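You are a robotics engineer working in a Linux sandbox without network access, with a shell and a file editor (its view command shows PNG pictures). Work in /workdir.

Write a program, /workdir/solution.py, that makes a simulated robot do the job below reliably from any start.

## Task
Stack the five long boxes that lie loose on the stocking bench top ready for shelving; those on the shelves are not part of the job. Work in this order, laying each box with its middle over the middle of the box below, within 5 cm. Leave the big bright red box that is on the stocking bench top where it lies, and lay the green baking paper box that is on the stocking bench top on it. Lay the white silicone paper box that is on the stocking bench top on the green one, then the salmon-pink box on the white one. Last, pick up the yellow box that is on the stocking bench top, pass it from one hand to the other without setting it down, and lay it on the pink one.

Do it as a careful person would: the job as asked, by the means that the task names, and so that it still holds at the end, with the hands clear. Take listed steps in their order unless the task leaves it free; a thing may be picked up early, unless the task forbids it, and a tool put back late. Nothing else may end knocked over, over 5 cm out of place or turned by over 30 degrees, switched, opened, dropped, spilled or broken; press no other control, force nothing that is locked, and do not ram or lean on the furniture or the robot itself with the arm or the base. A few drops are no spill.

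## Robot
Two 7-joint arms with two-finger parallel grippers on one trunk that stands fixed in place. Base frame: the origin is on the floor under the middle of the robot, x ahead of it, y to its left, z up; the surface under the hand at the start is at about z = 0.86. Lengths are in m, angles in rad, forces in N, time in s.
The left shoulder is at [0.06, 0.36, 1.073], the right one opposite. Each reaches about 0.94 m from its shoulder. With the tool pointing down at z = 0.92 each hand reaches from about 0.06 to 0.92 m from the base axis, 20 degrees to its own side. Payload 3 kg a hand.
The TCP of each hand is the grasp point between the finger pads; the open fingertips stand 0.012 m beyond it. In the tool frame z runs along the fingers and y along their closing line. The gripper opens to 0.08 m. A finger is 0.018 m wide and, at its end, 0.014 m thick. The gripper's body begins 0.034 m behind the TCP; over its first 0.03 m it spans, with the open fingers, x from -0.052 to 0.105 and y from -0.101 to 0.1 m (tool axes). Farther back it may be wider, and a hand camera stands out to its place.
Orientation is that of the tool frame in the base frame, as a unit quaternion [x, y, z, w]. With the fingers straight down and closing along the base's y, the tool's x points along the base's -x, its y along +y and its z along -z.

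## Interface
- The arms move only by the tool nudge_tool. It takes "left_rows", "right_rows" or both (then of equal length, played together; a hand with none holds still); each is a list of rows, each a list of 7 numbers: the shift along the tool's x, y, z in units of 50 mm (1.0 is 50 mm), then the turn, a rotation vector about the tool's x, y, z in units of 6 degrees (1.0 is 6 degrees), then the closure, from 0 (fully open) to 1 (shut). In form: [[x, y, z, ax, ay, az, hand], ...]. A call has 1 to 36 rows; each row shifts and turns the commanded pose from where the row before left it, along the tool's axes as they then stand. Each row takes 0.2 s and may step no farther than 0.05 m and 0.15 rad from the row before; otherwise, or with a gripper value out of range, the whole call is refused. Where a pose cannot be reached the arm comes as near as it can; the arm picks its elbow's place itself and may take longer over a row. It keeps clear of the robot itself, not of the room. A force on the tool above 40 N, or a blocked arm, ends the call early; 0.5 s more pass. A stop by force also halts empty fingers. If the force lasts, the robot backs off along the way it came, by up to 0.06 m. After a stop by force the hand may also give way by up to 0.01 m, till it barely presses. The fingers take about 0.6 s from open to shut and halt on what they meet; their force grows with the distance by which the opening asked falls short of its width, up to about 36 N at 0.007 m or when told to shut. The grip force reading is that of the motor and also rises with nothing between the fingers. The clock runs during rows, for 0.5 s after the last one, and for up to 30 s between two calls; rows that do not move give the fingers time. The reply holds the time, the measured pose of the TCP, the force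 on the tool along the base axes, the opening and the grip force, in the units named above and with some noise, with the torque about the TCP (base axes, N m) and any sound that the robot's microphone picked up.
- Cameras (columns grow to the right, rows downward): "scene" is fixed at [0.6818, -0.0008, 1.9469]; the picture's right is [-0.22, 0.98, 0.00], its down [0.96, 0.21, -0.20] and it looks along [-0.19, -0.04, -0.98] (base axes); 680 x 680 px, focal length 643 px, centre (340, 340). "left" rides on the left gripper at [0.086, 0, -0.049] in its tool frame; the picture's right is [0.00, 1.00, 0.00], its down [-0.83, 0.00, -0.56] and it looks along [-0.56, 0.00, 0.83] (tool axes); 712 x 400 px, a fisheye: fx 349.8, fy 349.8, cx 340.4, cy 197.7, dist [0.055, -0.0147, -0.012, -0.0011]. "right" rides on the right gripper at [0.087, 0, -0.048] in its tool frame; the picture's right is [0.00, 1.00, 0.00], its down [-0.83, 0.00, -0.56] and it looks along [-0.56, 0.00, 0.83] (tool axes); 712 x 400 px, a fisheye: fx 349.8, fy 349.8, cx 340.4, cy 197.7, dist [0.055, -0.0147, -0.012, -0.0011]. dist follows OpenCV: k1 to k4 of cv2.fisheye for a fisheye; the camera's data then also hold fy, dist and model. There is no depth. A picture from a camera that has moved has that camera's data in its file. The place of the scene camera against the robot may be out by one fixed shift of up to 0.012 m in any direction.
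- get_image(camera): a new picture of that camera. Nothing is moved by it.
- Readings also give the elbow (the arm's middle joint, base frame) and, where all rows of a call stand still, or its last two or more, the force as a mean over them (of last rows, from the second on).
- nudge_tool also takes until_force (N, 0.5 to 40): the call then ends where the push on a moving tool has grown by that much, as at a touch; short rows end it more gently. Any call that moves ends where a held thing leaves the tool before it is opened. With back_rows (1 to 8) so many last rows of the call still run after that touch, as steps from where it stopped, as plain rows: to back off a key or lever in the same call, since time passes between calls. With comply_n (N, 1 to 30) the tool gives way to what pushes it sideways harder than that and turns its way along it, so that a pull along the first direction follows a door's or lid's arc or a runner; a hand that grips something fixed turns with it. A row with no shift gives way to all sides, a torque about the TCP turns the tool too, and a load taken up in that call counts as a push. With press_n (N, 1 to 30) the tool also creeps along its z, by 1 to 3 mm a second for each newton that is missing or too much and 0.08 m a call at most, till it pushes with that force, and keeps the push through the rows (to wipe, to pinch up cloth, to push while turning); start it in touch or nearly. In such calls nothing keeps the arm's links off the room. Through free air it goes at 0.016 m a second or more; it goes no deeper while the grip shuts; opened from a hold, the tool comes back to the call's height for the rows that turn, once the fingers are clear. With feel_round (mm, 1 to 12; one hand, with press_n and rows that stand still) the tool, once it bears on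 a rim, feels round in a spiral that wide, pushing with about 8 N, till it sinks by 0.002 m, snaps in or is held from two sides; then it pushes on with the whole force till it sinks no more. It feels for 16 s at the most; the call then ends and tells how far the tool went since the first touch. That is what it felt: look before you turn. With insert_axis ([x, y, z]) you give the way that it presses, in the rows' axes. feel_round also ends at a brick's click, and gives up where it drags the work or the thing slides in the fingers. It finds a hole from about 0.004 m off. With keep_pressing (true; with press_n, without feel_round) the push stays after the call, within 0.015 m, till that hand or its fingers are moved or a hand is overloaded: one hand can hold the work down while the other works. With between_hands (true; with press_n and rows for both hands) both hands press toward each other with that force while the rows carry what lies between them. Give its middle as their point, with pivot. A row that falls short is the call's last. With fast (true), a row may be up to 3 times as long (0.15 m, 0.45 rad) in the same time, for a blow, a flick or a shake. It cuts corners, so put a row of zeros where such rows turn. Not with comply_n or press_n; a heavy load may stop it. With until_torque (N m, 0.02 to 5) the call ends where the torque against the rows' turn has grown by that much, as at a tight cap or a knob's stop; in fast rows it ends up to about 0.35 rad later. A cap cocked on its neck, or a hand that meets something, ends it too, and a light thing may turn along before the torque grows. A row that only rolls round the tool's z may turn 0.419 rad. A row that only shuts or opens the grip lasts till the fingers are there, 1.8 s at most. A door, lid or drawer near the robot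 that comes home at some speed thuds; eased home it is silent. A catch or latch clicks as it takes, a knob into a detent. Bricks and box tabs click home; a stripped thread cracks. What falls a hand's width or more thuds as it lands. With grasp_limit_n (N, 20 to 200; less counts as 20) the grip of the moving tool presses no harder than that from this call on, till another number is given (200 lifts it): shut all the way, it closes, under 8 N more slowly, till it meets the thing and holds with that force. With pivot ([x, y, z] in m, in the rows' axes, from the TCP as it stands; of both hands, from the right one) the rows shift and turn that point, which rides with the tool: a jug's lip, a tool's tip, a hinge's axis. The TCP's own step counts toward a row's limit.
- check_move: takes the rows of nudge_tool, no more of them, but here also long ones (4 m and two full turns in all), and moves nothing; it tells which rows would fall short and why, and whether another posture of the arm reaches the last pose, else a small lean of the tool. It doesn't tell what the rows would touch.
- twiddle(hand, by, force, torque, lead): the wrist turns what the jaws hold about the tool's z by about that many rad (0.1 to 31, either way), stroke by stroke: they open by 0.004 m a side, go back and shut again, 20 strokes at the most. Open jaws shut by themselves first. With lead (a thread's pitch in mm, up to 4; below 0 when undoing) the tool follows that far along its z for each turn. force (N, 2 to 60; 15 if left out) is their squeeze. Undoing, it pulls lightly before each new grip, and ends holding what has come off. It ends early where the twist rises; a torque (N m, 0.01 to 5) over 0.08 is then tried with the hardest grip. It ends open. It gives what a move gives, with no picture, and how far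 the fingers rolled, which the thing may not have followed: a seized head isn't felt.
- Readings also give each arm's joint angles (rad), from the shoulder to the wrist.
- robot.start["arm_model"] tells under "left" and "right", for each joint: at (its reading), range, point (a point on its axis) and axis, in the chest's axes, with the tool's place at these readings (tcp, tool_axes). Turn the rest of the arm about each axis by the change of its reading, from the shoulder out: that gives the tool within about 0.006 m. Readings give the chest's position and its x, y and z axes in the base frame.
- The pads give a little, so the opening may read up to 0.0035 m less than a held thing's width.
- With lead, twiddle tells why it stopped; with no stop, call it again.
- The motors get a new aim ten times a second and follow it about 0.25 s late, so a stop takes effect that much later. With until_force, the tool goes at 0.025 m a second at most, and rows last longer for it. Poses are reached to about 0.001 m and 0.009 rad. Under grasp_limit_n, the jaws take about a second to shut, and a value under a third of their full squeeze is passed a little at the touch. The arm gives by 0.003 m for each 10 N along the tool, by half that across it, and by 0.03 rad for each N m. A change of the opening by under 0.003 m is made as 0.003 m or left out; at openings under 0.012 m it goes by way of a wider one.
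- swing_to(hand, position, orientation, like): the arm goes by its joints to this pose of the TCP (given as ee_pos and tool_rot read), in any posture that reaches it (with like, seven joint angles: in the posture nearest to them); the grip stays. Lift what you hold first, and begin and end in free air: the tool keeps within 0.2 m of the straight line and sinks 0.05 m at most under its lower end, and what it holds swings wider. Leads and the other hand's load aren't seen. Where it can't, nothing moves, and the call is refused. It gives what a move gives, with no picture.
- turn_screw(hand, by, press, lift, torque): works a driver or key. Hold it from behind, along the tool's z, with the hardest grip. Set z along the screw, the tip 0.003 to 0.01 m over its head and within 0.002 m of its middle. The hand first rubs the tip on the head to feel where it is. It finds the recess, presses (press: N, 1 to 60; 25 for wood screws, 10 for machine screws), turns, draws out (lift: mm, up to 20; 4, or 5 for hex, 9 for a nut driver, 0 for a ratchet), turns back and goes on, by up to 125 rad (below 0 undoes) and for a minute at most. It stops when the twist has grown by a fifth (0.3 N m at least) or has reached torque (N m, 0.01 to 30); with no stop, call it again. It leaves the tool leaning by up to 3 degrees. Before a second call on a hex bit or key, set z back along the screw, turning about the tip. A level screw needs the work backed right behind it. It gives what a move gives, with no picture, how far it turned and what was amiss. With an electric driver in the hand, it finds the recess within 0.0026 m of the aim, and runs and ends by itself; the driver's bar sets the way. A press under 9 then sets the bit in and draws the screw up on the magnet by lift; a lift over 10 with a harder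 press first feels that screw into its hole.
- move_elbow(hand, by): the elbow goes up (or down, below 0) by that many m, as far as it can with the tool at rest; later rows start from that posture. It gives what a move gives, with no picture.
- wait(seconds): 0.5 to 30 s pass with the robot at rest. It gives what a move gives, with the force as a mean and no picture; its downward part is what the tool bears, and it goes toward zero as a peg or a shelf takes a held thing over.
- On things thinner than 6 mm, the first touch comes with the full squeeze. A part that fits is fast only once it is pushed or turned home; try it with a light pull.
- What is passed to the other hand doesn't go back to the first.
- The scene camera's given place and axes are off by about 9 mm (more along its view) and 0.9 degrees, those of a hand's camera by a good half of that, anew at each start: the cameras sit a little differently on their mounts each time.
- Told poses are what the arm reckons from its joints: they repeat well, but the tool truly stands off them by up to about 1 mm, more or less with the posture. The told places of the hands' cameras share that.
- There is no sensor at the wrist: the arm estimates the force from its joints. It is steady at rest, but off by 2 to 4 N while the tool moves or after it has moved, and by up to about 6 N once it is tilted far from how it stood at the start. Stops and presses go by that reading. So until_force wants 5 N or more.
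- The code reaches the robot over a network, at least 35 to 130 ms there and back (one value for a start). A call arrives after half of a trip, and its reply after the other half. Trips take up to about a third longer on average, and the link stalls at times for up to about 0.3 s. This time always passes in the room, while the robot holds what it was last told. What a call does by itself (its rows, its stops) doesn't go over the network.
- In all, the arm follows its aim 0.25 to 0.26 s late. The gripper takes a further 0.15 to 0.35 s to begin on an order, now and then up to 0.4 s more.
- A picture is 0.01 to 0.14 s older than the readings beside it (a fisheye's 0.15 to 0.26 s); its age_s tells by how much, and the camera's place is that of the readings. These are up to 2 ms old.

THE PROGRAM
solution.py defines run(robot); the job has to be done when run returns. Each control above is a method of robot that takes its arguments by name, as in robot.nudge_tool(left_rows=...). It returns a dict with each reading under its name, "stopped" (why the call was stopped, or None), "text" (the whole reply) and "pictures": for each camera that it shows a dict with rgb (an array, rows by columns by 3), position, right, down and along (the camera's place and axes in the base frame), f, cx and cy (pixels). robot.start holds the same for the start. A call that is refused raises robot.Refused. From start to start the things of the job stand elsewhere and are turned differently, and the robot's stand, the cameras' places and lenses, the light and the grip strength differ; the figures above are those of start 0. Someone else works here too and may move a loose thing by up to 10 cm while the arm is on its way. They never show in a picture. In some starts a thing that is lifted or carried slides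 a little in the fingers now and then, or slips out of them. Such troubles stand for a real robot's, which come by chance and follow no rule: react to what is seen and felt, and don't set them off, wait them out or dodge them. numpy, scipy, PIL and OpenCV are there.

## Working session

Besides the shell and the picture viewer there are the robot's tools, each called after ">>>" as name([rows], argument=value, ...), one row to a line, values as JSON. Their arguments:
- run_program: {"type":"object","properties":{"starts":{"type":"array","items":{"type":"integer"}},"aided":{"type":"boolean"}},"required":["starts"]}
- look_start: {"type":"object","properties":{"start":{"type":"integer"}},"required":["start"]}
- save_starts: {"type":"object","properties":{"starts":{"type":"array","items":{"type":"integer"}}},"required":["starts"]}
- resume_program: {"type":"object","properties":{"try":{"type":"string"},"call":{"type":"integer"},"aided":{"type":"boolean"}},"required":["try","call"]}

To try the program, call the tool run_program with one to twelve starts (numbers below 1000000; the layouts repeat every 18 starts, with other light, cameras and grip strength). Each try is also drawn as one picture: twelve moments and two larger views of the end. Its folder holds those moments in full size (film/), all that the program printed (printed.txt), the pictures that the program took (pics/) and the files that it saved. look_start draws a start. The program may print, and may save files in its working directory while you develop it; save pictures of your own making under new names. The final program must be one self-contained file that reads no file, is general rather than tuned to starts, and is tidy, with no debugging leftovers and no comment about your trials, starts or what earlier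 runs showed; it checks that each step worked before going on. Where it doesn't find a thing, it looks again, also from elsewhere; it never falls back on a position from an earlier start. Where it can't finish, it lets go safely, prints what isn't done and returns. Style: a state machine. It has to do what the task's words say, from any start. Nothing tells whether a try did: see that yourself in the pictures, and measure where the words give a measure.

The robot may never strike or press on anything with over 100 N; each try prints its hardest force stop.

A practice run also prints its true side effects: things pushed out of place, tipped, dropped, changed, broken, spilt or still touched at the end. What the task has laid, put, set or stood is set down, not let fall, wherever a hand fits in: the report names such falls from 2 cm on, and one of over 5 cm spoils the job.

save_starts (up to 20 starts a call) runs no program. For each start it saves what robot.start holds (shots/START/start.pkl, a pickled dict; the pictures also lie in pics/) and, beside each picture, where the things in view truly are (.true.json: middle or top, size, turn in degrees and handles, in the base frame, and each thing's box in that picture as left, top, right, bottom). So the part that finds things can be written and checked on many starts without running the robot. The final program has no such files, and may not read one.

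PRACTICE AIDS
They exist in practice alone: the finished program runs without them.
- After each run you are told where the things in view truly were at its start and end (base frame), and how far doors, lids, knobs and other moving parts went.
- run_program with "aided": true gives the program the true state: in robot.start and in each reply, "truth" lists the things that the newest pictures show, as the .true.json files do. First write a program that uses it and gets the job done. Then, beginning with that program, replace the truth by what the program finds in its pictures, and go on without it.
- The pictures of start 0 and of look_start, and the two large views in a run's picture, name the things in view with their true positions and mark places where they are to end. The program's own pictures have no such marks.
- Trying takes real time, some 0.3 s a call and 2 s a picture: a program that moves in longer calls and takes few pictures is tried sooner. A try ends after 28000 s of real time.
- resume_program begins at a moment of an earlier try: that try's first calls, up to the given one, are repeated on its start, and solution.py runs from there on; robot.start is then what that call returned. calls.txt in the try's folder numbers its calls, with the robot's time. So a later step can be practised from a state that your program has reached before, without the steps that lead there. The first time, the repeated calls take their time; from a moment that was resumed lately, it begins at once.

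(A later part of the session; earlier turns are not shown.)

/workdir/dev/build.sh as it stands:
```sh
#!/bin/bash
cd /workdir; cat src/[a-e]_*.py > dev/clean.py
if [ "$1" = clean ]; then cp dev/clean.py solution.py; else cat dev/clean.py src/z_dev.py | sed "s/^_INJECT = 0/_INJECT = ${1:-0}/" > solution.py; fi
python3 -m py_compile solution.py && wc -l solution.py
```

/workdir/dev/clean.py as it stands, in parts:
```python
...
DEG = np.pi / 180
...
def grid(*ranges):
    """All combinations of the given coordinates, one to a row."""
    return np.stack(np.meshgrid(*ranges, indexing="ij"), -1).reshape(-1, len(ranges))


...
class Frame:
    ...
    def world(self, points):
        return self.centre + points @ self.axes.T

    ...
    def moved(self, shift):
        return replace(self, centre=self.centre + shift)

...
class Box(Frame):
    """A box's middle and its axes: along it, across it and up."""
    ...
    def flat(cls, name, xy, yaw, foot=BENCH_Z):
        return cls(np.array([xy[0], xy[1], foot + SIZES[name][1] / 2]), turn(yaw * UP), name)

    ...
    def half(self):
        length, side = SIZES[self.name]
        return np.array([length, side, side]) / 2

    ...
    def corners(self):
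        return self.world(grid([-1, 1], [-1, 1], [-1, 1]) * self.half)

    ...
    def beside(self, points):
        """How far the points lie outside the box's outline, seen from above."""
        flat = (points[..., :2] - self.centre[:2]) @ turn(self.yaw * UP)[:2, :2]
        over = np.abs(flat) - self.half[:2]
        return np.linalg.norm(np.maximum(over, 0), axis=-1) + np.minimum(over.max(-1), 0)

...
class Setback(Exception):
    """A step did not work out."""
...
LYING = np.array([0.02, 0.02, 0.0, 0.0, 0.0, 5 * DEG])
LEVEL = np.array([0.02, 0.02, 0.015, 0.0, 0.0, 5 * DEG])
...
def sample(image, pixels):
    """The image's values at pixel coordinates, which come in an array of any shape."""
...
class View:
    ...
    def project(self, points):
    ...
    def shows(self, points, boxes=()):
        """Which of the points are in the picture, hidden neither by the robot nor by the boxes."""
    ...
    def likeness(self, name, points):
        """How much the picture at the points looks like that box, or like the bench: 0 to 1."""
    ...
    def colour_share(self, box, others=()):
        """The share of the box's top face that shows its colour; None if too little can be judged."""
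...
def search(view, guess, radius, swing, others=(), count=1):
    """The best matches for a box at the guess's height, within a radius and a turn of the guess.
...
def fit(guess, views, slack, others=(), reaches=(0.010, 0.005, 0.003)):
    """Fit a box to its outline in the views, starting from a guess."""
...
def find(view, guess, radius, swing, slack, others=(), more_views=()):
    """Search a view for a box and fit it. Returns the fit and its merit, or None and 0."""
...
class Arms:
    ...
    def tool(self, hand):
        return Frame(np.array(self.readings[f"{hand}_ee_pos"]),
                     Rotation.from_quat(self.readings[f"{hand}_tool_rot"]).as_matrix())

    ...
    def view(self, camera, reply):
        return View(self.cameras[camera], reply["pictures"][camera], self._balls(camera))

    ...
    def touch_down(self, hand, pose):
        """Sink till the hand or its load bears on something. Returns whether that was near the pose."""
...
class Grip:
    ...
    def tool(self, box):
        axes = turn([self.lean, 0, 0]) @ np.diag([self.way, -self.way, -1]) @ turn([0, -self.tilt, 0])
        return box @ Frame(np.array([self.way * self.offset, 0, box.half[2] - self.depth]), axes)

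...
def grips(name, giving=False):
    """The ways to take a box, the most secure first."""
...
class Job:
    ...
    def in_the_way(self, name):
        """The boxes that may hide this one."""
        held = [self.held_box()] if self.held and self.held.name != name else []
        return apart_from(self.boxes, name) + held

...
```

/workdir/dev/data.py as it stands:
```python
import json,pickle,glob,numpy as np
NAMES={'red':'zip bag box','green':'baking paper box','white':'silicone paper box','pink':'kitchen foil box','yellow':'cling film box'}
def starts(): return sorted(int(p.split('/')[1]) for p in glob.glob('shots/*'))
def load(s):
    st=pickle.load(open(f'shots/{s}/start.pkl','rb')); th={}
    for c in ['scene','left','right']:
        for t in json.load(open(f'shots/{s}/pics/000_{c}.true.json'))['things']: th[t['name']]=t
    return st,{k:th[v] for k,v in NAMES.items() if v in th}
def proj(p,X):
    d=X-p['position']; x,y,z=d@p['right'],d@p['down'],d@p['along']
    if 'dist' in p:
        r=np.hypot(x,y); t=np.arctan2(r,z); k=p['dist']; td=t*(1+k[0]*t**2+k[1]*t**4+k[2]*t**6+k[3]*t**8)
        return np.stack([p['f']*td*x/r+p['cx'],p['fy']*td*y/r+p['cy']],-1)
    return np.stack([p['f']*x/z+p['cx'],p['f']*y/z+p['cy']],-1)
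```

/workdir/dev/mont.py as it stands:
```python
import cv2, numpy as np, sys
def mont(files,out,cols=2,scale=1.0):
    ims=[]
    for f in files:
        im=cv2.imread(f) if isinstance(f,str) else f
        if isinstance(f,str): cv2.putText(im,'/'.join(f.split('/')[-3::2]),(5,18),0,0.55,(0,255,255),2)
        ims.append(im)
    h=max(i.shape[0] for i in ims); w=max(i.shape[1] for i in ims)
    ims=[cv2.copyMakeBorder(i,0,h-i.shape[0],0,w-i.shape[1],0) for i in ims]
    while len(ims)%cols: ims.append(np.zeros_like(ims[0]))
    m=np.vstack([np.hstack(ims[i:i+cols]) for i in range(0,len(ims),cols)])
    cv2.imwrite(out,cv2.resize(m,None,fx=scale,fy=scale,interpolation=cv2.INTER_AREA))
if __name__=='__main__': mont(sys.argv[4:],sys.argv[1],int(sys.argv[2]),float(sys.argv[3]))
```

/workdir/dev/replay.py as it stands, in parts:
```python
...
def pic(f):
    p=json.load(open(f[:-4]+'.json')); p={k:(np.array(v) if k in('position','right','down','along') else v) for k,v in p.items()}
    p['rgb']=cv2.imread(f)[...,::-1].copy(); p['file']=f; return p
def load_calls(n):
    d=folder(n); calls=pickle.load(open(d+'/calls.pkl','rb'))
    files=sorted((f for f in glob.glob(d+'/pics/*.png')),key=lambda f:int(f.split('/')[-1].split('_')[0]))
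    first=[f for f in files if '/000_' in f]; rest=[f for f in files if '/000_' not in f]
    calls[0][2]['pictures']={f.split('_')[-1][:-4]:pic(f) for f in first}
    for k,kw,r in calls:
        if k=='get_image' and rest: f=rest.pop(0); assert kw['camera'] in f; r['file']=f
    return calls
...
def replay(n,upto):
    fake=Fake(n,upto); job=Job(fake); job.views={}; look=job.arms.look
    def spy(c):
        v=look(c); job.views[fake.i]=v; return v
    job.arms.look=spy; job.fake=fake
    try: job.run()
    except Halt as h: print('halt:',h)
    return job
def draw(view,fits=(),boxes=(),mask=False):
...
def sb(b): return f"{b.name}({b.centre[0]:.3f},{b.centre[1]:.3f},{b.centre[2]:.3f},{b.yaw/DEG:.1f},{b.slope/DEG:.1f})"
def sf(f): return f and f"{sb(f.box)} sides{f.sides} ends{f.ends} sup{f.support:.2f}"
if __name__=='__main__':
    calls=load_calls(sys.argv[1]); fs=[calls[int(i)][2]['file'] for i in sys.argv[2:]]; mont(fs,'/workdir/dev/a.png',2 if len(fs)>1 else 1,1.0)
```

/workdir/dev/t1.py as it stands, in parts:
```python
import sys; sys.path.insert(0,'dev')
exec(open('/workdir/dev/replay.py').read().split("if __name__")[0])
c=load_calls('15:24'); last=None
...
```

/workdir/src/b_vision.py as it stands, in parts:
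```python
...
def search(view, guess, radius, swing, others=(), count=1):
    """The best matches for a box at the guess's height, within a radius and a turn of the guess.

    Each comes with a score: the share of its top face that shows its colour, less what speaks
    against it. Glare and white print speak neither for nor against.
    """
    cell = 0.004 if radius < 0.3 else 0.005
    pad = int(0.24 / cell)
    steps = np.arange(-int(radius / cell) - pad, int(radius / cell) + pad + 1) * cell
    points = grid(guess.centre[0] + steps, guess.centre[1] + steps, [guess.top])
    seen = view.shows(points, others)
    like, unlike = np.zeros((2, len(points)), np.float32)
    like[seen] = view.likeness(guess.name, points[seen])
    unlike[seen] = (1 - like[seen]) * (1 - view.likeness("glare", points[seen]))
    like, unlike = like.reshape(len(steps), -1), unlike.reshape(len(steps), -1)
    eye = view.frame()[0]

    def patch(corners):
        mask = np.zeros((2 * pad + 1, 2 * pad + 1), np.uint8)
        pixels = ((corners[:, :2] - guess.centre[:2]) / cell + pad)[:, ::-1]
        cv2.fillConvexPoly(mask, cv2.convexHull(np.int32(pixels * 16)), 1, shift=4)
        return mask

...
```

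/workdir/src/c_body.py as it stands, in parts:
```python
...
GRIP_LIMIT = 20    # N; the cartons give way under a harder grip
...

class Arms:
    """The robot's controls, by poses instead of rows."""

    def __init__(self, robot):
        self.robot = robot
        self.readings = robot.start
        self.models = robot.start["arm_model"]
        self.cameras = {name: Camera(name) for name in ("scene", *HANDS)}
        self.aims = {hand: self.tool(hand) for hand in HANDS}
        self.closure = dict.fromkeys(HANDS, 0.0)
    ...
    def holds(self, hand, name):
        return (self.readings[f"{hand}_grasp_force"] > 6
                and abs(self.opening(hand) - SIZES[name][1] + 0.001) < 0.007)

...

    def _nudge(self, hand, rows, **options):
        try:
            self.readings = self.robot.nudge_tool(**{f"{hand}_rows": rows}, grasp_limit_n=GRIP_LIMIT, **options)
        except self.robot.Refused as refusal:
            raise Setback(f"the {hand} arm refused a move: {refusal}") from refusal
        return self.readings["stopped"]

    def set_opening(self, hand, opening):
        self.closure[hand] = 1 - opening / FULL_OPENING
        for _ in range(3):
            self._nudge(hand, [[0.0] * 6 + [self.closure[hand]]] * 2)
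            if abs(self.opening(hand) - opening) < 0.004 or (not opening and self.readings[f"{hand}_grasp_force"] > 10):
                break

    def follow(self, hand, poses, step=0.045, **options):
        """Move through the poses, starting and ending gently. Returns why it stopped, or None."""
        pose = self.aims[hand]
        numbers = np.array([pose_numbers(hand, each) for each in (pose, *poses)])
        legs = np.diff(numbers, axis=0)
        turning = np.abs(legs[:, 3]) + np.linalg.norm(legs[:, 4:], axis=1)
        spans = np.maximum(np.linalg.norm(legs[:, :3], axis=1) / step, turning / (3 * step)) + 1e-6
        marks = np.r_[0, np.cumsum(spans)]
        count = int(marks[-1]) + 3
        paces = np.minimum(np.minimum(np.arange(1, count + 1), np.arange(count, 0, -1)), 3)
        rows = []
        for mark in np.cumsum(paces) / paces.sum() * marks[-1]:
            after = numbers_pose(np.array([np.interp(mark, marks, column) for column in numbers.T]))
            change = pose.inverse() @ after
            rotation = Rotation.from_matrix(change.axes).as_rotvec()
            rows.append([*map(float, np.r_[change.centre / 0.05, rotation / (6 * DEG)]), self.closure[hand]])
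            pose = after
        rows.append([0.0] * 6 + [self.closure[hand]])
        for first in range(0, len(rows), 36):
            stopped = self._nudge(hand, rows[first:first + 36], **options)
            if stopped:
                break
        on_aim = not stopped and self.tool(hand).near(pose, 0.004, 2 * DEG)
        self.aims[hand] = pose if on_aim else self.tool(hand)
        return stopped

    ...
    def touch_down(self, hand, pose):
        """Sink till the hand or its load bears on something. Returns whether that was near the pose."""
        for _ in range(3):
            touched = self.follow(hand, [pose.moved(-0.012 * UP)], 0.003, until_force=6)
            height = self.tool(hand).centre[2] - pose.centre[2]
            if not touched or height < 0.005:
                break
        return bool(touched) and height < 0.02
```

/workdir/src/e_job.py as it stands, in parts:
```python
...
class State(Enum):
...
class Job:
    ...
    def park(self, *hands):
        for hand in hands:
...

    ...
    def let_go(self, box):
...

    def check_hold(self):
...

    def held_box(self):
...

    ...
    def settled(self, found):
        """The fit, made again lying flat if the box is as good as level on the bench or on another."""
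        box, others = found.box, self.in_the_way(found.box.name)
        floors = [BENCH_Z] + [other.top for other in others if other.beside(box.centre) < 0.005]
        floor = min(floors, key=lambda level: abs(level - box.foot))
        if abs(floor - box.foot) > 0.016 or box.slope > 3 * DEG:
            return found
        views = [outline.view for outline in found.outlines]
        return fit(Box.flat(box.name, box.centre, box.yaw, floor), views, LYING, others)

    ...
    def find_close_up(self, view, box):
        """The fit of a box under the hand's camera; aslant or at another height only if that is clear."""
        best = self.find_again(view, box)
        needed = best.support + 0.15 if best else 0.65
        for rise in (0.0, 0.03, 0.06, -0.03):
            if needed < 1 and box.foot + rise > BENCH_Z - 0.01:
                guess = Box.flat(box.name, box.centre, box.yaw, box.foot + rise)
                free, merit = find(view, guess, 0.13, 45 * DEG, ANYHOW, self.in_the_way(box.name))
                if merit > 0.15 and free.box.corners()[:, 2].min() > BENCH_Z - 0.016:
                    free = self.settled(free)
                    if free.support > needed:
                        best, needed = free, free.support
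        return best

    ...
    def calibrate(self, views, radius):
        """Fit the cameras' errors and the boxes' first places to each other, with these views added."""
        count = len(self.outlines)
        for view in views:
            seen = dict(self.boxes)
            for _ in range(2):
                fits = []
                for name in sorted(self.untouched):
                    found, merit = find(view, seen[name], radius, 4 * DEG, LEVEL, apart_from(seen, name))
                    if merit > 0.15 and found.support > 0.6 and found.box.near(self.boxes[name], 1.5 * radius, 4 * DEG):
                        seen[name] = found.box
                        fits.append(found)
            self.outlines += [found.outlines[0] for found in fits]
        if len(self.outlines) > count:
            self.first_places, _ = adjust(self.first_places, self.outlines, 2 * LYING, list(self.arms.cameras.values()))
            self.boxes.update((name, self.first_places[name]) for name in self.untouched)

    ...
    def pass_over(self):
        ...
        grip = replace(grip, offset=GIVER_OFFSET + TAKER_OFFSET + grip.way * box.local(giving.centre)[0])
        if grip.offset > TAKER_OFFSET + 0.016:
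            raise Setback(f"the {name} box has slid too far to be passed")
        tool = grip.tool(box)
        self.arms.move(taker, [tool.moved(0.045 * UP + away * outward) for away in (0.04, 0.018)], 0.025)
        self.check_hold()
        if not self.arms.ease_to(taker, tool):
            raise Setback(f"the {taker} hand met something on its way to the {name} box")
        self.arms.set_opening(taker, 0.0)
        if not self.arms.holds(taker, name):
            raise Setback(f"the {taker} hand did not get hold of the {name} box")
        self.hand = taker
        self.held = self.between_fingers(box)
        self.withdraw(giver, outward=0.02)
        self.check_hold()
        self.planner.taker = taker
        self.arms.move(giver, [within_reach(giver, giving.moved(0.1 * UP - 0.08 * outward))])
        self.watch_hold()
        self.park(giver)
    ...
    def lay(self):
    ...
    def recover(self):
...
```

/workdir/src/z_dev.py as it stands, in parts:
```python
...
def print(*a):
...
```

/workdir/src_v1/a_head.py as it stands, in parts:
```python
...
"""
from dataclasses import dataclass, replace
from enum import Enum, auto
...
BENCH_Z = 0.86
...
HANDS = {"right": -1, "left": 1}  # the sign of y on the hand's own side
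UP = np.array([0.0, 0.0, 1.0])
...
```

```bash
cd /workdir; python3 dev/sum.py 15 19 21 24 | grep -v '^ *$' | cut -c1-220; grep -n -A32 '^pass_over' runs/015_start24/log.txt | cut -c1-200 | head -50
```

```text
015_start19 gR wR pL>[0,.019,.08,0,0] 
      stop call 58 injected in row 2 of 10 at [0.6626, 0.1177, 0.9884] F [0.2, 0.7, -0.7]
      FELL pink {'centre': [0.689, 0.164, 0.888], 'yaw': -90.0, 'tilt': 0}
      pR[.038,.023,.067,0,0] 
      stop call 76 injected in row 8 of 13 at [0.5815, -0.4037, 1.1015] F [0.0, 0.0, 2.2]
      FELL pink {'centre': [0.689, -0.347, 0.887], 'yaw': -80.0, 'tilt': 180}
      pR~c3.4_press1,-0.05,0_by_[0.06_0.01_0.__] 
      MOVED pink call 85 t 146.3 [0.689, -0.347, 0.887] -80.0 -> [0.742, -0.338, 0.887] -84.0 tilt 180 L [0.3705, 0.5806, 1.1999] R [0.7302, -0.2904, 0.9266]
      pR[0,.015,.08,0,0] yL[.047,.018,.08,14.0,0]
      err survey:21/2/1/0.5 sight:1/0/1/0.5 grasp:2/1/1/0.6 aim:6/1/5/0.5 verify:20/1/1/0.3 pass_over:1/0/5/0.1
015_start21 wR>[0,.015,.08,0,0] gR wR 
      stop call 56 injected in row 4 of 9 at [0.6963, -0.1819, 1.048] F [1.3, 0.3, 0.0]
      FELL white {'centre': [0.741, -0.183, 0.885], 'yaw': -92.0, 'tilt': 0}
      !! Setback in plan: the white box is not to be seen
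      !! Setback in plan: the white box is not to be seen
      !! Setback in plan: the white box is not to be seen
      !! Setback in plan: the white box is not to be seen
      !! Setback in plan: the white box is not to be seen
      !! Setback in plan: the white box is not to be seen
      !! Setback in plan: the white box is not to be seen
      err survey:2/2/1/0.4 sight:1/2/0/0.2 grasp:1/0/0/0.2 verify:1/1/0/0.4 aim:1/0/1/0.1
015_start24 gR wR pR[0,.023,.08,0,-11.0] yL[.047,.018,.08,14.0,0] 
      stop call 94 injected in row 5 of 13 at [0.5579, -0.3323, 1.1483] F [-0.9, -1.4, 0.1]
      FELL yellow {'centre': [0.538, -0.292, 0.885], 'yaw': -89.0, 'tilt': 0}
      yR~c1.5_press-1,0,0_by_[-0.05__0.03__0.__] 
      MOVED yellow call 103 t 179.1 [0.538, -0.292, 0.885] -89.0 -> [0.489, -0.265, 0.885] -89.0 tilt 0 L [0.3703, 0.5806, 1.1989] R [0.4981, -0.2631, 0.9217]
      yR 
      !! Setback in sight: the yellow box is not where it was
      yR 
      !! Setback in sight: the yellow box is not where it was
      yR 
      !! Setback in sight: the yellow box is not where it was
      yR 
      !! Setback in sight: the yellow box is not where it was
      yR 
      !! Setback in sight: the yellow box is not where it was
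      yR yR (relook) 
      stop call 174 stopped in row 14 (right hand): the force on the tool passed its limit at 40 N (the readin at [0.4903, -0.2443, 0.8745] F [0.0, -0.6, 0.5]
      yR yR yR yR~c1.9_press-1,0,15_by_[-0.06_-0.____0.__] yR yR yR yR (relook)
      err survey:4/3/16/0.9 sight:23/3/16/0.3 grasp:21/3/16/0.5 aim:6/1/11/0.6 verify:3/9/1/0.4 pass_over:3/0/10/0
26:pass_over t150 call90 cpu0.2 held y(0.530,0.159,0.945,-90,1.0)e[3,-0,-10,0.0,t0] F17.9 q[0.452, 0.44, 0.344, 1.855, 0.037, 0.709, -0.843]
27-aim       t156 call93 cpu0.1 held y(0.485,-0.292,1.151,-90,0.4)e[3,0,-10,-0.1,t1] F17.4 q[-0.037, -0.419, 0.01, 2.274, 0.222, 1.302, -1.656]
28-   stop call 94 injected in row 5 of 13 at [0.5579, -0.3323, 1.1483] F [-0.9, -1.4, 0.1]
29-   FELL yellow {'centre': [0.538, -0.292, 0.885], 'yaw': -89.0, 'tilt': 0}
30-!! Setback in lay: the right hand did not get there: injected in row 5 of 13
31-recover   t161 call96 cpu0.0 
32-survey    t164 call98 cpu0.7 r(0.643,-0.290,0.891,-90,0.0)e[-0,0,0,-0.1,t0] g(0.645,-0.291,0.951,90,0.0)e[-1,-1,1,-0.3,t0] w(0.645,-0.292,1.005,90,0.0)e[-1,-0,1,-0.1,t0] p(0.645,-0.293,1.058,90,0.0
33-plan      t164 call98 cpu2.1 yellow right pull c1.5 press-1,0,0 by [-0.05  0.03  0.  ]
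34-sight     t170 call100 cpu0.6 y(0.539,-0.291,0.885,-89,0.0)e[-1,1,0,-0.0,t0]
35-   stop call 102 stopped in row 10 (right hand): the force on the tool changed by as much as was asked; the at [0.5493, -0.2911, 0.9217] F [-0.2, -0.5, 3.0]
36-   MOVED yellow call 103 t 179.1 [0.538, -0.292, 0.885] -89.0 -> [0.489, -0.265, 0.885] -89.0 tilt 0 L [0.3703, 0.5806, 1.1989] R [0.4981, -0.2631, 0.9217]
37-pull      t182 call105 cpu0.0 y(0.486,-0.262,0.885,-89,0.0)e[-3,-2,0,-0.0,t0]
38-verify    t184 call107 cpu0.0 y(0.486,-0.262,0.885,-89,0.0)e[-3,-2,0,-0.0,t0]
39-plan      t184 call107 cpu0.0 yellow right stack c0.4 grip[1.0, 0.0, 0.023, 0.08, 0.0, 0.0] goal [ 0.645 -0.293  1.11 ] -90 meet None
40-sight     t190 call111 cpu1.0 y(0.491,-0.266,0.885,-89,0.0)e[1,3,0,0.2,t0]
41-grasp     t194 call113 cpu0.4 y(0.491,-0.266,0.885,-89,0.0)e[1,3,0,0.2,t0]
42-!! Setback in sight: the yellow box is not where it was
43-recover   t205 call121 cpu0.0 y(0.491,-0.266,0.885,-89,0.0)e[1,3,0,0.2,t0]
44-survey    t208 call123 cpu0.5 r(0.643,-0.290,0.891,-90,0.0)e[-0,0,0,-0.1,t0] g(0.645,-0.291,0.951,90,0.0)e[-1,-1,1,-0.3,t0] w(0.645,-0.292,1.005,90,0.0)e[-1,-0,1,-0.1,t0] p(0.645,-0.293,1.058,90,0.
45-plan      t208 call123 cpu0.0 yellow right stack c0.3 grip[1.0, 0.0, 0.023, 0.08, 0.0, 0.0] goal [ 0.645 -0.293  1.11 ] -90 meet None
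46-!! Setback in sight: the yellow box is not where it was
47-recover   t221 call131 cpu0.0 y(0.489,-0.265,0.885,-90,0.0)e[0,1,0,-0.9,t0]
48-survey    t223 call133 cpu0.5 r(0.643,-0.290,0.891,-90,0.0)e[-0,0,0,-0.1,t0] g(0.645,-0.291,0.951,90,0.0)e[-1,-1,1,-0.3,t0] w(0.645,-0.292,1.005,90,0.0)e[-1,-0,1,-0.1,t0] p(0.645,-0.293,1.058,90,0.
49-plan      t223 call133 cpu0.0 yellow right stack c0.3 grip[1.0, 0.0, 0.023, 0.08, 0.0, 0.0] goal [ 0.645 -0.293  1.11 ] -90 meet None
50-!! Setback in sight: the yellow box is not where it was
51-recover   t236 call141 cpu0.0 y(0.489,-0.265,0.885,-90,0.0)e[0,1,0,-0.9,t0]
52-survey    t238 call143 cpu0.5 r(0.643,-0.290,0.891,-90,0.0)e[-0,0,0,-0.1,t0] g(0.645,-0.291,0.951,90,0.0)e[-1,-1,1,-0.3,t0] w(0.645,-0.292,1.005,90,0.0)e[-1,-0,1,-0.1,t0] p(0.645,-0.293,1.058,90,0.
53-plan      t238 call143 cpu0.0 yellow right stack c0.3 grip[1.0, 0.0, 0.023, 0.08, 0.0, 0.0] goal [ 0.645 -0.293  1.11 ] -90 meet None
54-!! Setback in sight: the yellow box is not where it was
55-recover   t252 call151 cpu0.0 y(0.489,-0.265,0.885,-90,0.0)e[0,1,0,-0.9,t0]
56-survey    t254 call153 cpu0.5 r(0.643,-0.290,0.891,-90,0.0)e[-0,0,0,-0.1,t0] g(0.645,-0.291,0.951,90,0.0)e[-1,-1,1,-0.3,t0] w(0.645,-0.292,1.005,90,0.0)e[-1,-0,1,-0.1,t0] p(0.645,-0.293,1.058,90,0.
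57-plan      t254 call153 cpu0.0 yellow right stack c0.3 grip[1.0, 0.0, 0.023, 0.08, 0.0, 0.0] goal [ 0.645 -0.293  1.11 ] -90 meet None
58-!! Setback in sight: the yellow box is not where it was
```

```bash
cd /workdir; cat > /tmp/a.py <<'E'
exec(open('/workdir/dev/replay.py').read().split("if __name__")[0])
job=replay('15:21',75)
print({i:(v.lens['file'].split('/')[-1]) for i,v in job.views.items() if i>55})
ims=[]
for i,v in job.views.items():
    if i<56: continue
    guess=Box.flat('white',(0.6,-0.08),0.0)
    others=job.in_the_way('white')
    ms=search(v,guess,0.7,90*DEG,others,3)
    print(i,[(sb(m),round(s,2),sf(fit(m,[v],LEVEL,others))) for m,s in ms[:2]])
    t=Box.flat('white',(0.741,-0.183),-92*DEG); f=fit(t,[v],LYING,others)
    print('   true',sf(f),v.colour_share(t,others))
    im=draw(v,[f])
    if im.shape[0]==680: im=cv2.resize(im[230:480,50:495],None,fx=1.6,fy=1.6)
    ims.append(cv2.resize(im,(712,400)))
ims=(ims+[ims[0]*0]*6)[:6]
cv2.imwrite('dev/a.png',np.vstack([np.hstack(ims[k:k+2]) for k in (0,2,4)]))
E
python3 /tmp/a.py
```

```text
Setback in lay: the right hand did not get there: injected in row 4 of 9
halt: limit
{60: '071_scene.png', 62: '073_right.png', 64: '076_right.png', 66: '078_right.png', 68: '081_right.png', 71: '085_left.png', 73: '087_left.png', 75: '089_left.png'}
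60 [('white(0.725,0.465,0.885,81.0,0.0)', 0.24, 'white(0.711,0.469,0.876,86.0,0.0) sides24 ends7 sup0.83'), ('white(0.740,-0.185,0.885,-90.0,0.0)', 0.16, 'white(0.742,-0.184,0.886,-91.7,0.0) sides49 ends14 sup1.00')]
   true white(0.742,-0.184,0.885,-91.7,0.0) sides49 ends14 sup1.00 0.4776523
62 [('white(0.735,-0.185,0.885,-90.0,0.0)', 0.04, 'white(0.738,-0.185,0.886,-90.4,0.0) sides6 ends6 sup1.00'), ('white(0.690,-0.120,0.885,87.0,0.0)', -0.0, 'white(0.690,-0.120,0.885,87.0,0.0) sides0 ends0 sup0.00')]
   true white(0.742,-0.184,0.885,-91.3,0.0) sides6 ends6 sup1.00 None
64 [('white(0.665,-0.105,0.885,87.0,0.0)', -0.0, 'white(0.665,-0.105,0.885,87.0,0.0) sides0 ends0 sup0.00'), ('white(0.670,0.090,0.885,-90.0,0.0)', -0.01, 'white(0.670,0.090,0.885,-90.0,0.0) sides0 ends0 sup0.00')]
   true white(0.742,-0.185,0.885,-91.6,0.0) sides49 ends14 sup1.00 0.3450765
66 [('white(0.095,-0.435,0.885,-66.0,0.0)', 0.04, 'white(0.089,-0.438,0.885,-61.3,0.0) sides17 ends1 sup0.20'), ('white(0.600,-0.080,0.885,-3.0,0.0)', 0.0, 'white(0.600,-0.080,0.885,-3.0,0.0) sides0 ends0 sup0.00')]
   true white(0.741,-0.183,0.885,-92.0,0.0) sides0 ends0 sup0.00 None
68 [('white(0.740,-0.190,0.885,-90.0,0.0)', 0.18, 'white(0.742,-0.190,0.885,-91.6,0.0) sides38 ends0 sup0.83'), ('white(0.745,0.005,0.885,87.0,0.0)', 0.04, 'white(0.747,0.005,0.886,88.4,0.0) sides22 ends0 sup0.65')]
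   true white(0.742,-0.183,0.885,-91.6,0.0) sides39 ends2 sup1.00 None
71 [('white(0.730,0.290,0.885,-63.0,0.0)', 0.03, 'white(0.730,0.295,0.885,-63.0,0.0) sides12 ends1 sup0.20'), ('white(0.725,-0.125,0.885,63.0,0.0)', -0.0, 'white(0.726,-0.125,0.886,63.0,0.0) sides1 ends0 sup1.00')]
   true white(0.740,-0.183,0.885,-91.9,0.0) sides1 ends0 sup1.00 None
73 [('white(0.740,-0.195,0.885,90.0,0.0)', 0.28, 'white(0.741,-0.190,0.880,88.0,0.0) sides26 ends6 sup1.00'), ('white(0.745,0.000,0.885,87.0,0.0)', 0.19, 'white(0.752,0.000,0.872,87.3,0.0) sides28 ends0 sup0.61')]
   true white(0.740,-0.181,0.885,-92.0,0.0) sides26 ends6 sup1.00 0.99027
75 [('white(0.715,0.320,0.885,-69.0,0.0)', 0.08, 'white(0.718,0.321,0.885,-68.7,0.0) sides3 ends4 sup0.35'), ('white(0.770,0.305,0.885,-45.0,0.0)', 0.05, 'white(0.769,0.306,0.884,-44.4,0.0) sides1 ends1 sup0.13')]
   true white(0.741,-0.183,0.885,-92.0,0.0) sides0 ends0 sup0.00 None
```

View /workdir/dev/a.png

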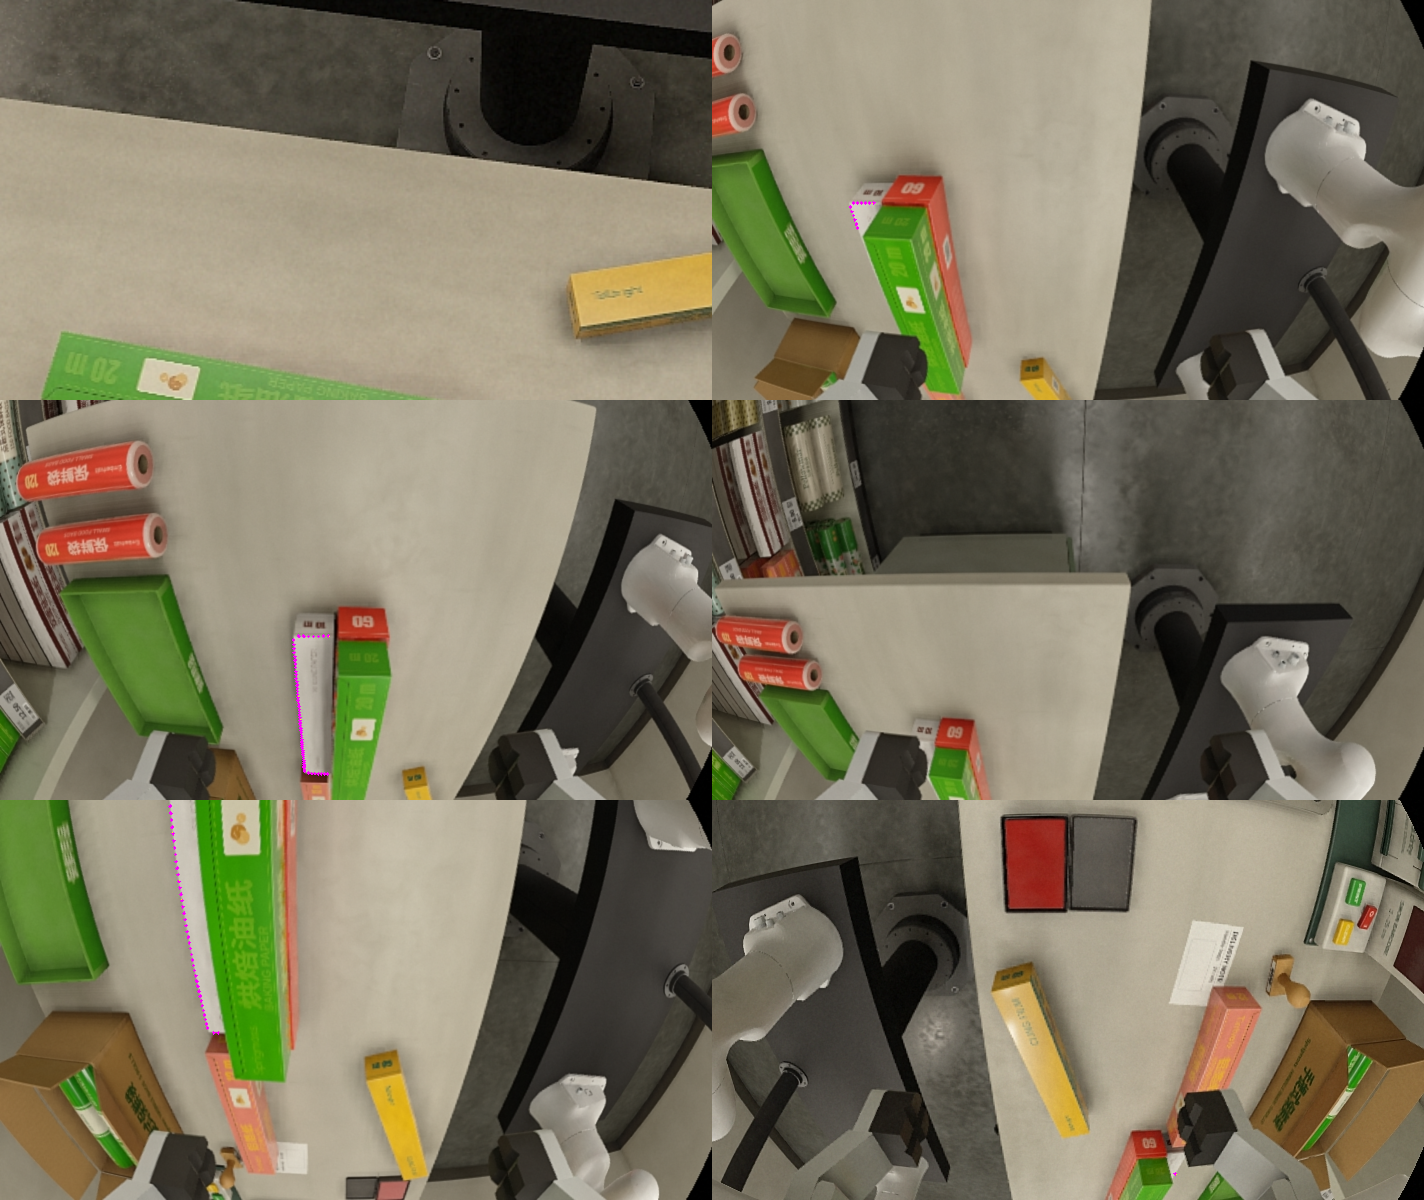

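```bash
cd /workdir; cat > dev/t_slip.py <<'E'
import pickle,glob,sys,numpy as np
N=('baking paper box','silicone paper box','kitchen foil box','cling film box')
for d in sorted((d for r in sys.argv[1:] for d in glob.glob(f'runs/{int(r):03d}_*')),key=lambda d:(d[5:8],int(d.split('start')[1]))):
    try: calls=pickle.load(open(d+'/calls.pkl','rb'))
    except Exception: continue
    prev=None; t0={}
    for i,(k,kw,r) in enumerate(calls):
        if k!='nudge_tool': continue
        for h in('left','right'):
            if prev:
                a,b=prev[h+'_grasp_force']>6 and prev[h+'_gripper_width']>0.04, r[h+'_grasp_force']>6 and r[h+'_gripper_width']>0.04
                if b and not a: t0[h]=r['t']
                if a and not b and (h+'_rows' not in kw or kw[h+'_rows'][-1][6]==1):
                    tr=[(t['name'][:6],t['centre'],t['tilt']) for t in r.get('truth') or [] if t['name'] in N and np.hypot(*(np.subtract(t['centre'],r[h+'_ee_pos'])[:2]))<0.12]
                    print(d[5:],i,h,f"held {prev['t']-t0[h]:.1f}..{r['t']-t0[h]:.1f}s",prev[h+'_ee_pos'],'->',r[h+'_ee_pos'],(r['stopped'] or '')[:70],tr[:2])
        prev=r
E
python3 dev/t_slip.py 4 11 12 13 14 15 | cut -c1-330
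```

```text
012_start11 18 right held 4.5..7.3s [0.3824, -0.0887, 0.9824] -> [0.5057, -0.0885, 0.9822] stopped in row 7 (right hand): the held thing left the tool; the comma [('baking', [0.471, -0.089, 0.889], 0)]
012_start14 104 left held 2.6..6.3s [0.6918, 0.2543, 0.9217] -> [0.5593, 0.0528, 0.9625] stopped in row 12 (left hand): the held thing left the tool; the comma [('cling ', [0.56, -0.002, 0.885], 0)]
012_start15 15 right held 1.8..4.1s [0.747, -0.2191, 0.9248] -> [0.7263, -0.1852, 0.9789] stopped in row 4 (right hand): the held thing left the tool; the comma [('silico', [0.732, -0.221, 0.885], 0)]
012_start15 259 right held 1.8..4.1s [0.4789, -0.4188, 0.9256] -> [0.4979, -0.3898, 1.005] stopped in row 6 (right hand): the held thing left the tool; the comma [('baking', [0.51, -0.391, 0.889], 0)]
012_start15 332 right held 1.8..4.7s [0.6578, -0.3813, 0.9875] -> [0.4814, -0.4174, 0.9333] stopped in row 8 (right hand): the held thing left the tool; the comma [('baking', [0.544, -0.406, 0.889], 0)]
014_start14 36 right held 1.9..4.9s [0.8627, -0.3594, 0.9182] -> [0.8278, -0.327, 1.0481] stopped in row 10 (right hand): the held thing left the tool; the comm [('silico', [0.843, -0.332, 0.885], 0)]
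014_start14 94 right held 1.8..4.0s [0.5615, 0.0006, 0.9222] -> [0.556, -0.1006, 0.937] stopped in row 5 (right hand): the held thing left the tool; the comma [('kitche', [0.56, -0.013, 0.887], 0)]
014_start15 110 right held 8.4..12.3s [0.4715, -0.0402, 0.9553] -> [0.4993, -0.4261, 1.0358] stopped in row 16 (right hand): the held thing left the tool; the comm [('cling ', [0.497, -0.378, 0.885], 0)]
014_start15 127 right held 5.9..8.4s [0.4966, -0.388, 1.1517] -> [0.4966, -0.3877, 1.0702] stopped in row 4 (right hand): the held thing left the tool; the comma [('cling ', [0.534, -0.385, 0.885], 0)]
015_start24 188 right held 16.2..19.6s [0.6459, -0.266, 1.0998] -> [0.4805, -0.2733, 0.9657] stopped in row 12 (right hand): the held thing left the tool; the comm [('cling ', [0.484, -0.293, 0.885], 0)]
```

```bash
cd /workdir; cat > /tmp/a.py <<'E'
exec(open('/workdir/dev/replay.py').read().split("if __name__")[0])
np.set_printoptions(precision=2,suppress=True,linewidth=200)
job=replay('15:21',75)
t=Box.flat('white',(0.742,-0.184),-91.7*DEG); red=job.boxes['red']
for i in (60,64,68):
    v=job.views[i]; others=job.in_the_way('white')
    print('view',i)
    for y in (-0.8,-0.4,0,0.4,0.8):
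        P=t.world(grid(np.linspace(-.9,.9,20),[y],[1])*t.half); P=P[v.shows(P,others)]
        if len(P): T=sample(v.tone,v.project(P)); m=np.median(T,0); print('  white',y,m,'b-r',round(m[2]-m[0],3),'like',v.likeness('white',P).mean().round(2),'bench',v.likeness('bench',P).mean().round(2))
    for b,s in ((t,1),(t,-1),(red,1),(red,-1)):
      for d in (0.008,0.02):
        P=b.world(grid(np.linspace(-.9,.9,20)*b.half[0],[s*(b.half[1]+d)],[-b.half[2]])); P=P[v.shows(P,others+[t])]
        if len(P): T=sample(v.tone,v.project(P)); m=np.median(T,0); print('  bench by',b.name,s,d,m,'b-r',round(m[2]-m[0],3))
v=job.views[60]; u=v.project(t.centre).astype(int)
cv2.imwrite('dev/a.png',cv2.resize(v.lens['rgb'][u[1]-110:u[1]+90,u[0]-150:u[0]+200,::-1],None,fx=3,fy=3))
E
python3 /tmp/a.py; cat dev/t_scene.py dev/data.py
```

```text
Setback in lay: the right hand did not get there: injected in row 4 of 9
halt: limit
view 60
  white -0.8 [-0.54 -0.57 -0.54] b-r -0.002 like 0.0 bench 0.11
  white -0.4 [-0.18 -0.18 -0.14] b-r 0.047 like 0.02 bench 0.76
  white 0 [0.03 0.04 0.1 ] b-r 0.066 like 0.48 bench 0.3
  white 0.4 [0.1  0.12 0.17] b-r 0.075 like 0.96 bench 0.0
  white 0.8 [0.1  0.12 0.18] b-r 0.074 like 0.97 bench 0.0
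  bench by white 1 0.008 [-0.82 -0.84 -0.9 ] b-r -0.087
  bench by white 1 0.02 [-0.16 -0.16 -0.16] b-r 0.0
view 64
  white -0.8 [-0.36 -0.38 -0.35] b-r 0.012 like 0.0 bench 0.75
  white -0.4 [-0.17 -0.17 -0.12] b-r 0.048 like 0.0 bench 0.72
  white 0 [-0.02 -0.01  0.05] b-r 0.062 like 0.23 bench 0.36
  white 0.4 [0.07 0.08 0.14] b-r 0.071 like 0.77 bench 0.02
  white 0.8 [0.07 0.09 0.15] b-r 0.074 like 0.82 bench 0.02
  bench by white 1 0.02 [-0.22 -0.23 -0.23] b-r -0.011
  bench by red 1 0.02 [-0.01 -0.02 -0.01] b-r 0.001
view 68
  white 0.4 [0.09 0.12 0.18] b-r 0.082 like 0.96 bench 0.0
  white 0.8 [0.1  0.13 0.19] b-r 0.085 like 1.0 bench 0.0
  bench by red 1 0.008 [-0.11 -0.13 -0.12] b-r -0.012
  bench by red 1 0.02 [-0.06 -0.08 -0.08] b-r -0.016
import sys,time; sys.path.insert(0,'dev')
from data import *
exec(open('/workdir/dev/replay.py').read().split("if __name__")[0])
def tbox(n,t): return Box.flat(n,t['centre'],t['yaw']*DEG,t['foot_top_z'][0])
class R:
    def __init__(s,st): s.start=st
def scene_of(s,cam='scene'):
    st,th=load(s); a=Arms(R(st)); return a.view(cam,st),{n:tbox(n,t) for n,t in th.items()},a
def calibrated(s):
    v,bx,a=scene_of(s); outs=[]
    for n,b in bx.items():
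        f,m=find(v,b,0.06,4*DEG,LEVEL,apart_from(bx,n))
        if m>0.15: outs.append(f.outlines[0])
    if outs: adjust(bx,outs,0*LYING,[v.camera])
    return v,bx,a
import json,pickle,glob,numpy as np
NAMES={'red':'zip bag box','green':'baking paper box','white':'silicone paper box','pink':'kitchen foil box','yellow':'cling film box'}
def starts(): return sorted(int(p.split('/')[1]) for p in glob.glob('shots/*'))
def load(s):
    st=pickle.load(open(f'shots/{s}/start.pkl','rb')); th={}
    for c in ['scene','left','right']:
        for t in json.load(open(f'shots/{s}/pics/000_{c}.true.json'))['things']: th[t['name']]=t
    return st,{k:th[v] for k,v in NAMES.items() if v in th}
def proj(p,X):
    d=X-p['position']; x,y,z=d@p['right'],d@p['down'],d@p['along']
    if 'dist' in p:
        r=np.hypot(x,y); t=np.arctan2(r,z); k=p['dist']; td=t*(1+k[0]*t**2+k[1]*t**4+k[2]*t**6+k[3]*t**8)
        return np.stack([p['f']*td*x/r+p['cx'],p['fy']*td*y/r+p['cy']],-1)
    return np.stack([p['f']*x/z+p['cx'],p['f']*y/z+p['cy']],-1)
```

View /workdir/dev/a.png

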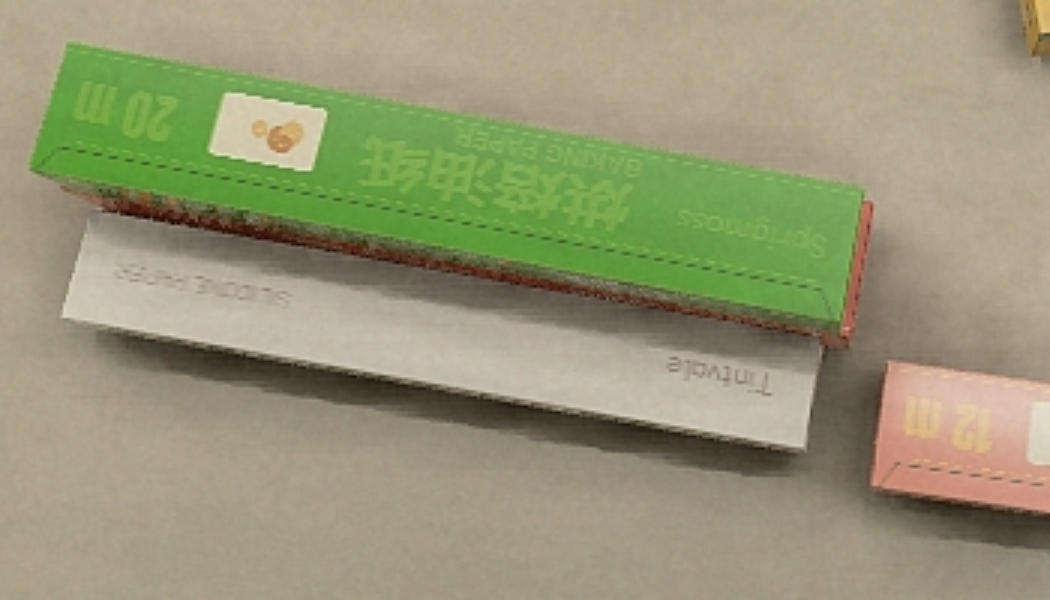

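```bash
cd /workdir; python3 - <<'E'
import re
def sub(f,a,b):
    s=open(f).read(); assert s.count(a)==1,(f,a,s.count(a)); open(f,'w').write(s.replace(a,b))
V,B,J='src/b_vision.py','src/c_body.py','src/e_job.py'
sub(V,"against it. Glare and white print speak neither for nor against.","against it. Glare, white print and the shade of a higher box speak neither for nor against.")
sub(V,"""    like, unlike = like.reshape(len(steps), -1)""","""    for other in others:
        if other.top > guess.top + 0.02:
            unlike[other.beside(points) < 0.04] = 0
    like, unlike = like.reshape(len(steps), -1)""")
sub(B,'''    def _nudge(self, hand, rows, **options):
        try:
            self.readings = self.robot.nudge_tool(**{f"{hand}_rows": rows}, grasp_limit_n=GRIP_LIMIT, **options)
        except self.robot.Refused as refusal:
            raise Setback(f"the {hand} arm refused a move: {refusal}") from refusal
        return self.readings["stopped"]
''','''    def _nudge(self, rows_by_hand, **options):
        rows = {f"{hand}_rows": rows for hand, rows in rows_by_hand.items()}
        try:
            self.readings = self.robot.nudge_tool(**rows, grasp_limit_n=GRIP_LIMIT, **options)
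        except self.robot.Refused as refusal:
            raise Setback(f"a move was refused: {refusal}") from refusal
        return self.readings["stopped"]
''')
sub(B,'''            self._nudge(hand, [[0.0] * 6 + [self.closure[hand]]] * 2)
''','''            self._nudge({hand: still_rows(self.closure[hand], self.closure[hand])})
''')
sub(B,'''    def follow(self, hand''','''    def swap_grips(self, giver, taker):
        """Shut one hand, and open the other as soon as that is done: a carton is crushed by both grips."""
        self.closure.update({giver: 0.0, taker: 1.0})
        self._nudge({giver: still_rows(1.0, 0.0), taker: still_rows(1.0, 1.0)})

    def follow(self, hand''')
sub(B,'''        rows.append([0.0] * 6 + [self.closure[hand]])
''','''        rows += still_rows(self.closure[hand])
''')
sub(B,"self._nudge(hand, rows[first:first + 36], **options)","self._nudge({hand: rows[first:first + 36]}, **options)")
sub(B,'''class Arms:
''','''def still_rows(*closures):
    return [[0.0] * 6 + [closure] for closure in closures]


class Arms:
''')
sub(B,'''        for _ in range(2):
            if not self.follow(hand, [pose], 0.005, until_force=9):''','''        for step in (0.005, 0.002):
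            if not self.follow(hand, [pose], step, until_force=9):''')
sub(B,"pose.moved(-0.012 * UP)], 0.003","pose.moved(-0.022 * UP)], 0.003")
sub(J,'''        self.arms.set_opening(taker, 0.0)
        if not self.arms.holds(taker, name):
''','''        self.arms.set_opening(taker, SIZES[name][1] + 0.009)
        self.check_hold()
        self.arms.swap_grips(giver, taker)
        if not self.arms.holds(taker, name):
''')
sub(J,'''        if abs(floor - box.foot) > 0.016 or box.slope > 3 * DEG:
            return found
''','''        sunken = box.corners()[:, 2].min() < BENCH_Z - 0.012
        if not sunken and (abs(floor - box.foot) > 0.016 or box.slope > 3 * DEG):
            return found
''')
sub(J,'''                if merit > 0.15 and free.box.corners()[:, 2].min() > BENCH_Z - 0.016:
                    free = self.settled(free)
                    if free.support > needed:
                        best, needed = free, free.support
''','''                free = merit > 0.15 and self.settled(free)
                if free and free.support > needed:
                    best, needed = free, free.support
''')
E
grep -n "def give_up" -A22 src/e_job.py; grep -n "def recover" -A22 src/e_job.py | head -3
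```

```text
487:    def give_up(self):
488-        """Set down what is held, clear the hands and say what is left to do."""
489-        try:
490-            if self.recover() is State.LAY:
491-                self.lay()
492-            elif self.held:
493-                self.arms.touch_down(self.hand, self.arms.tool(self.hand).moved((BENCH_Z - self.held_box().foot) * UP))
494-                self.let_go(self.held_box())
495-            self.park(*HANDS)
496-        except Setback as setback:
497-            print(f"Setback in clearing the hands: {setback}")
498-        height = len(stack_of(self.boxes)) if "red" in self.boxes else 1
499-        print("Not done. Not seen to be stacked:", ", ".join(ORDER[height:]) or "the last look at the stack failed")
500-
501-
502-def run(robot):
503-    Job(robot).run()
468:    def recover(self):
469-        self.survey_due = True
470-        self.untouched.clear()
```

```bash
cd /workdir; python3 - <<'E'
def sub(f,a,b):
    s=open(f).read(); assert s.count(a)==1,(f,a,s.count(a)); open(f,'w').write(s.replace(a,b))
J='src/e_job.py'
sub(J,'''        try:
            if self.recover() is State.LAY:
                self.lay()
            elif self.held:
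                self.arms.touch_down(self.hand, self.arms.tool(self.hand).moved((BENCH_Z - self.held_box().foot) * UP))
                self.let_go(self.held_box())
            self.park(*HANDS)
        except Setback as setback:
            print(f"Setback in clearing the hands: {setback}")
''','''        with suppress(Setback):
            if self.recover() is State.LAY:
                self.lay()
        with suppress(Setback):
            if self.held:
                self.arms.touch_down(self.hand, self.arms.tool(self.hand).moved((BENCH_Z - self.held_box().foot) * UP))
                self.let_go(self.held_box())
        for hand in HANDS:
            with suppress(Setback):
                self.park(hand)
''')
sub('src/a_head.py','from dataclasses import','from contextlib import suppress\nfrom dataclasses import')
E
dev/build.sh; python3 - <<'E'
exec(open('/workdir/dev/replay.py').read().split("if __name__")[0])
calls=load_calls('15:21'); a=Arms(type('R',(),{'start':calls[0][2]})); a.readings=calls[59][2]
v=a.view('scene',{'pictures':{'scene':pic(calls[60][2]['file'])}})
red=Box.flat('red',(0.683,-0.185),-92*DEG)
red=find(v,red,0.05,5*DEG,LYING)[0]; print(sf(red))
g=find(v,Box.flat('green',(0.683,-0.185),-92*DEG,0.922),0.05,5*DEG,LYING)[0].box
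f,m=find(v,Box.flat('white',(0.6,-0.08),0),0.7,90*DEG,LEVEL,[g,Box.flat('red',g.centre,g.yaw)]); print(sf(f),m)
E
```

```text
1734 solution.py
None
white(0.750,-0.176,0.886,87.8,0.0) sides59 ends14 sup1.00 0.39389604330062866
```

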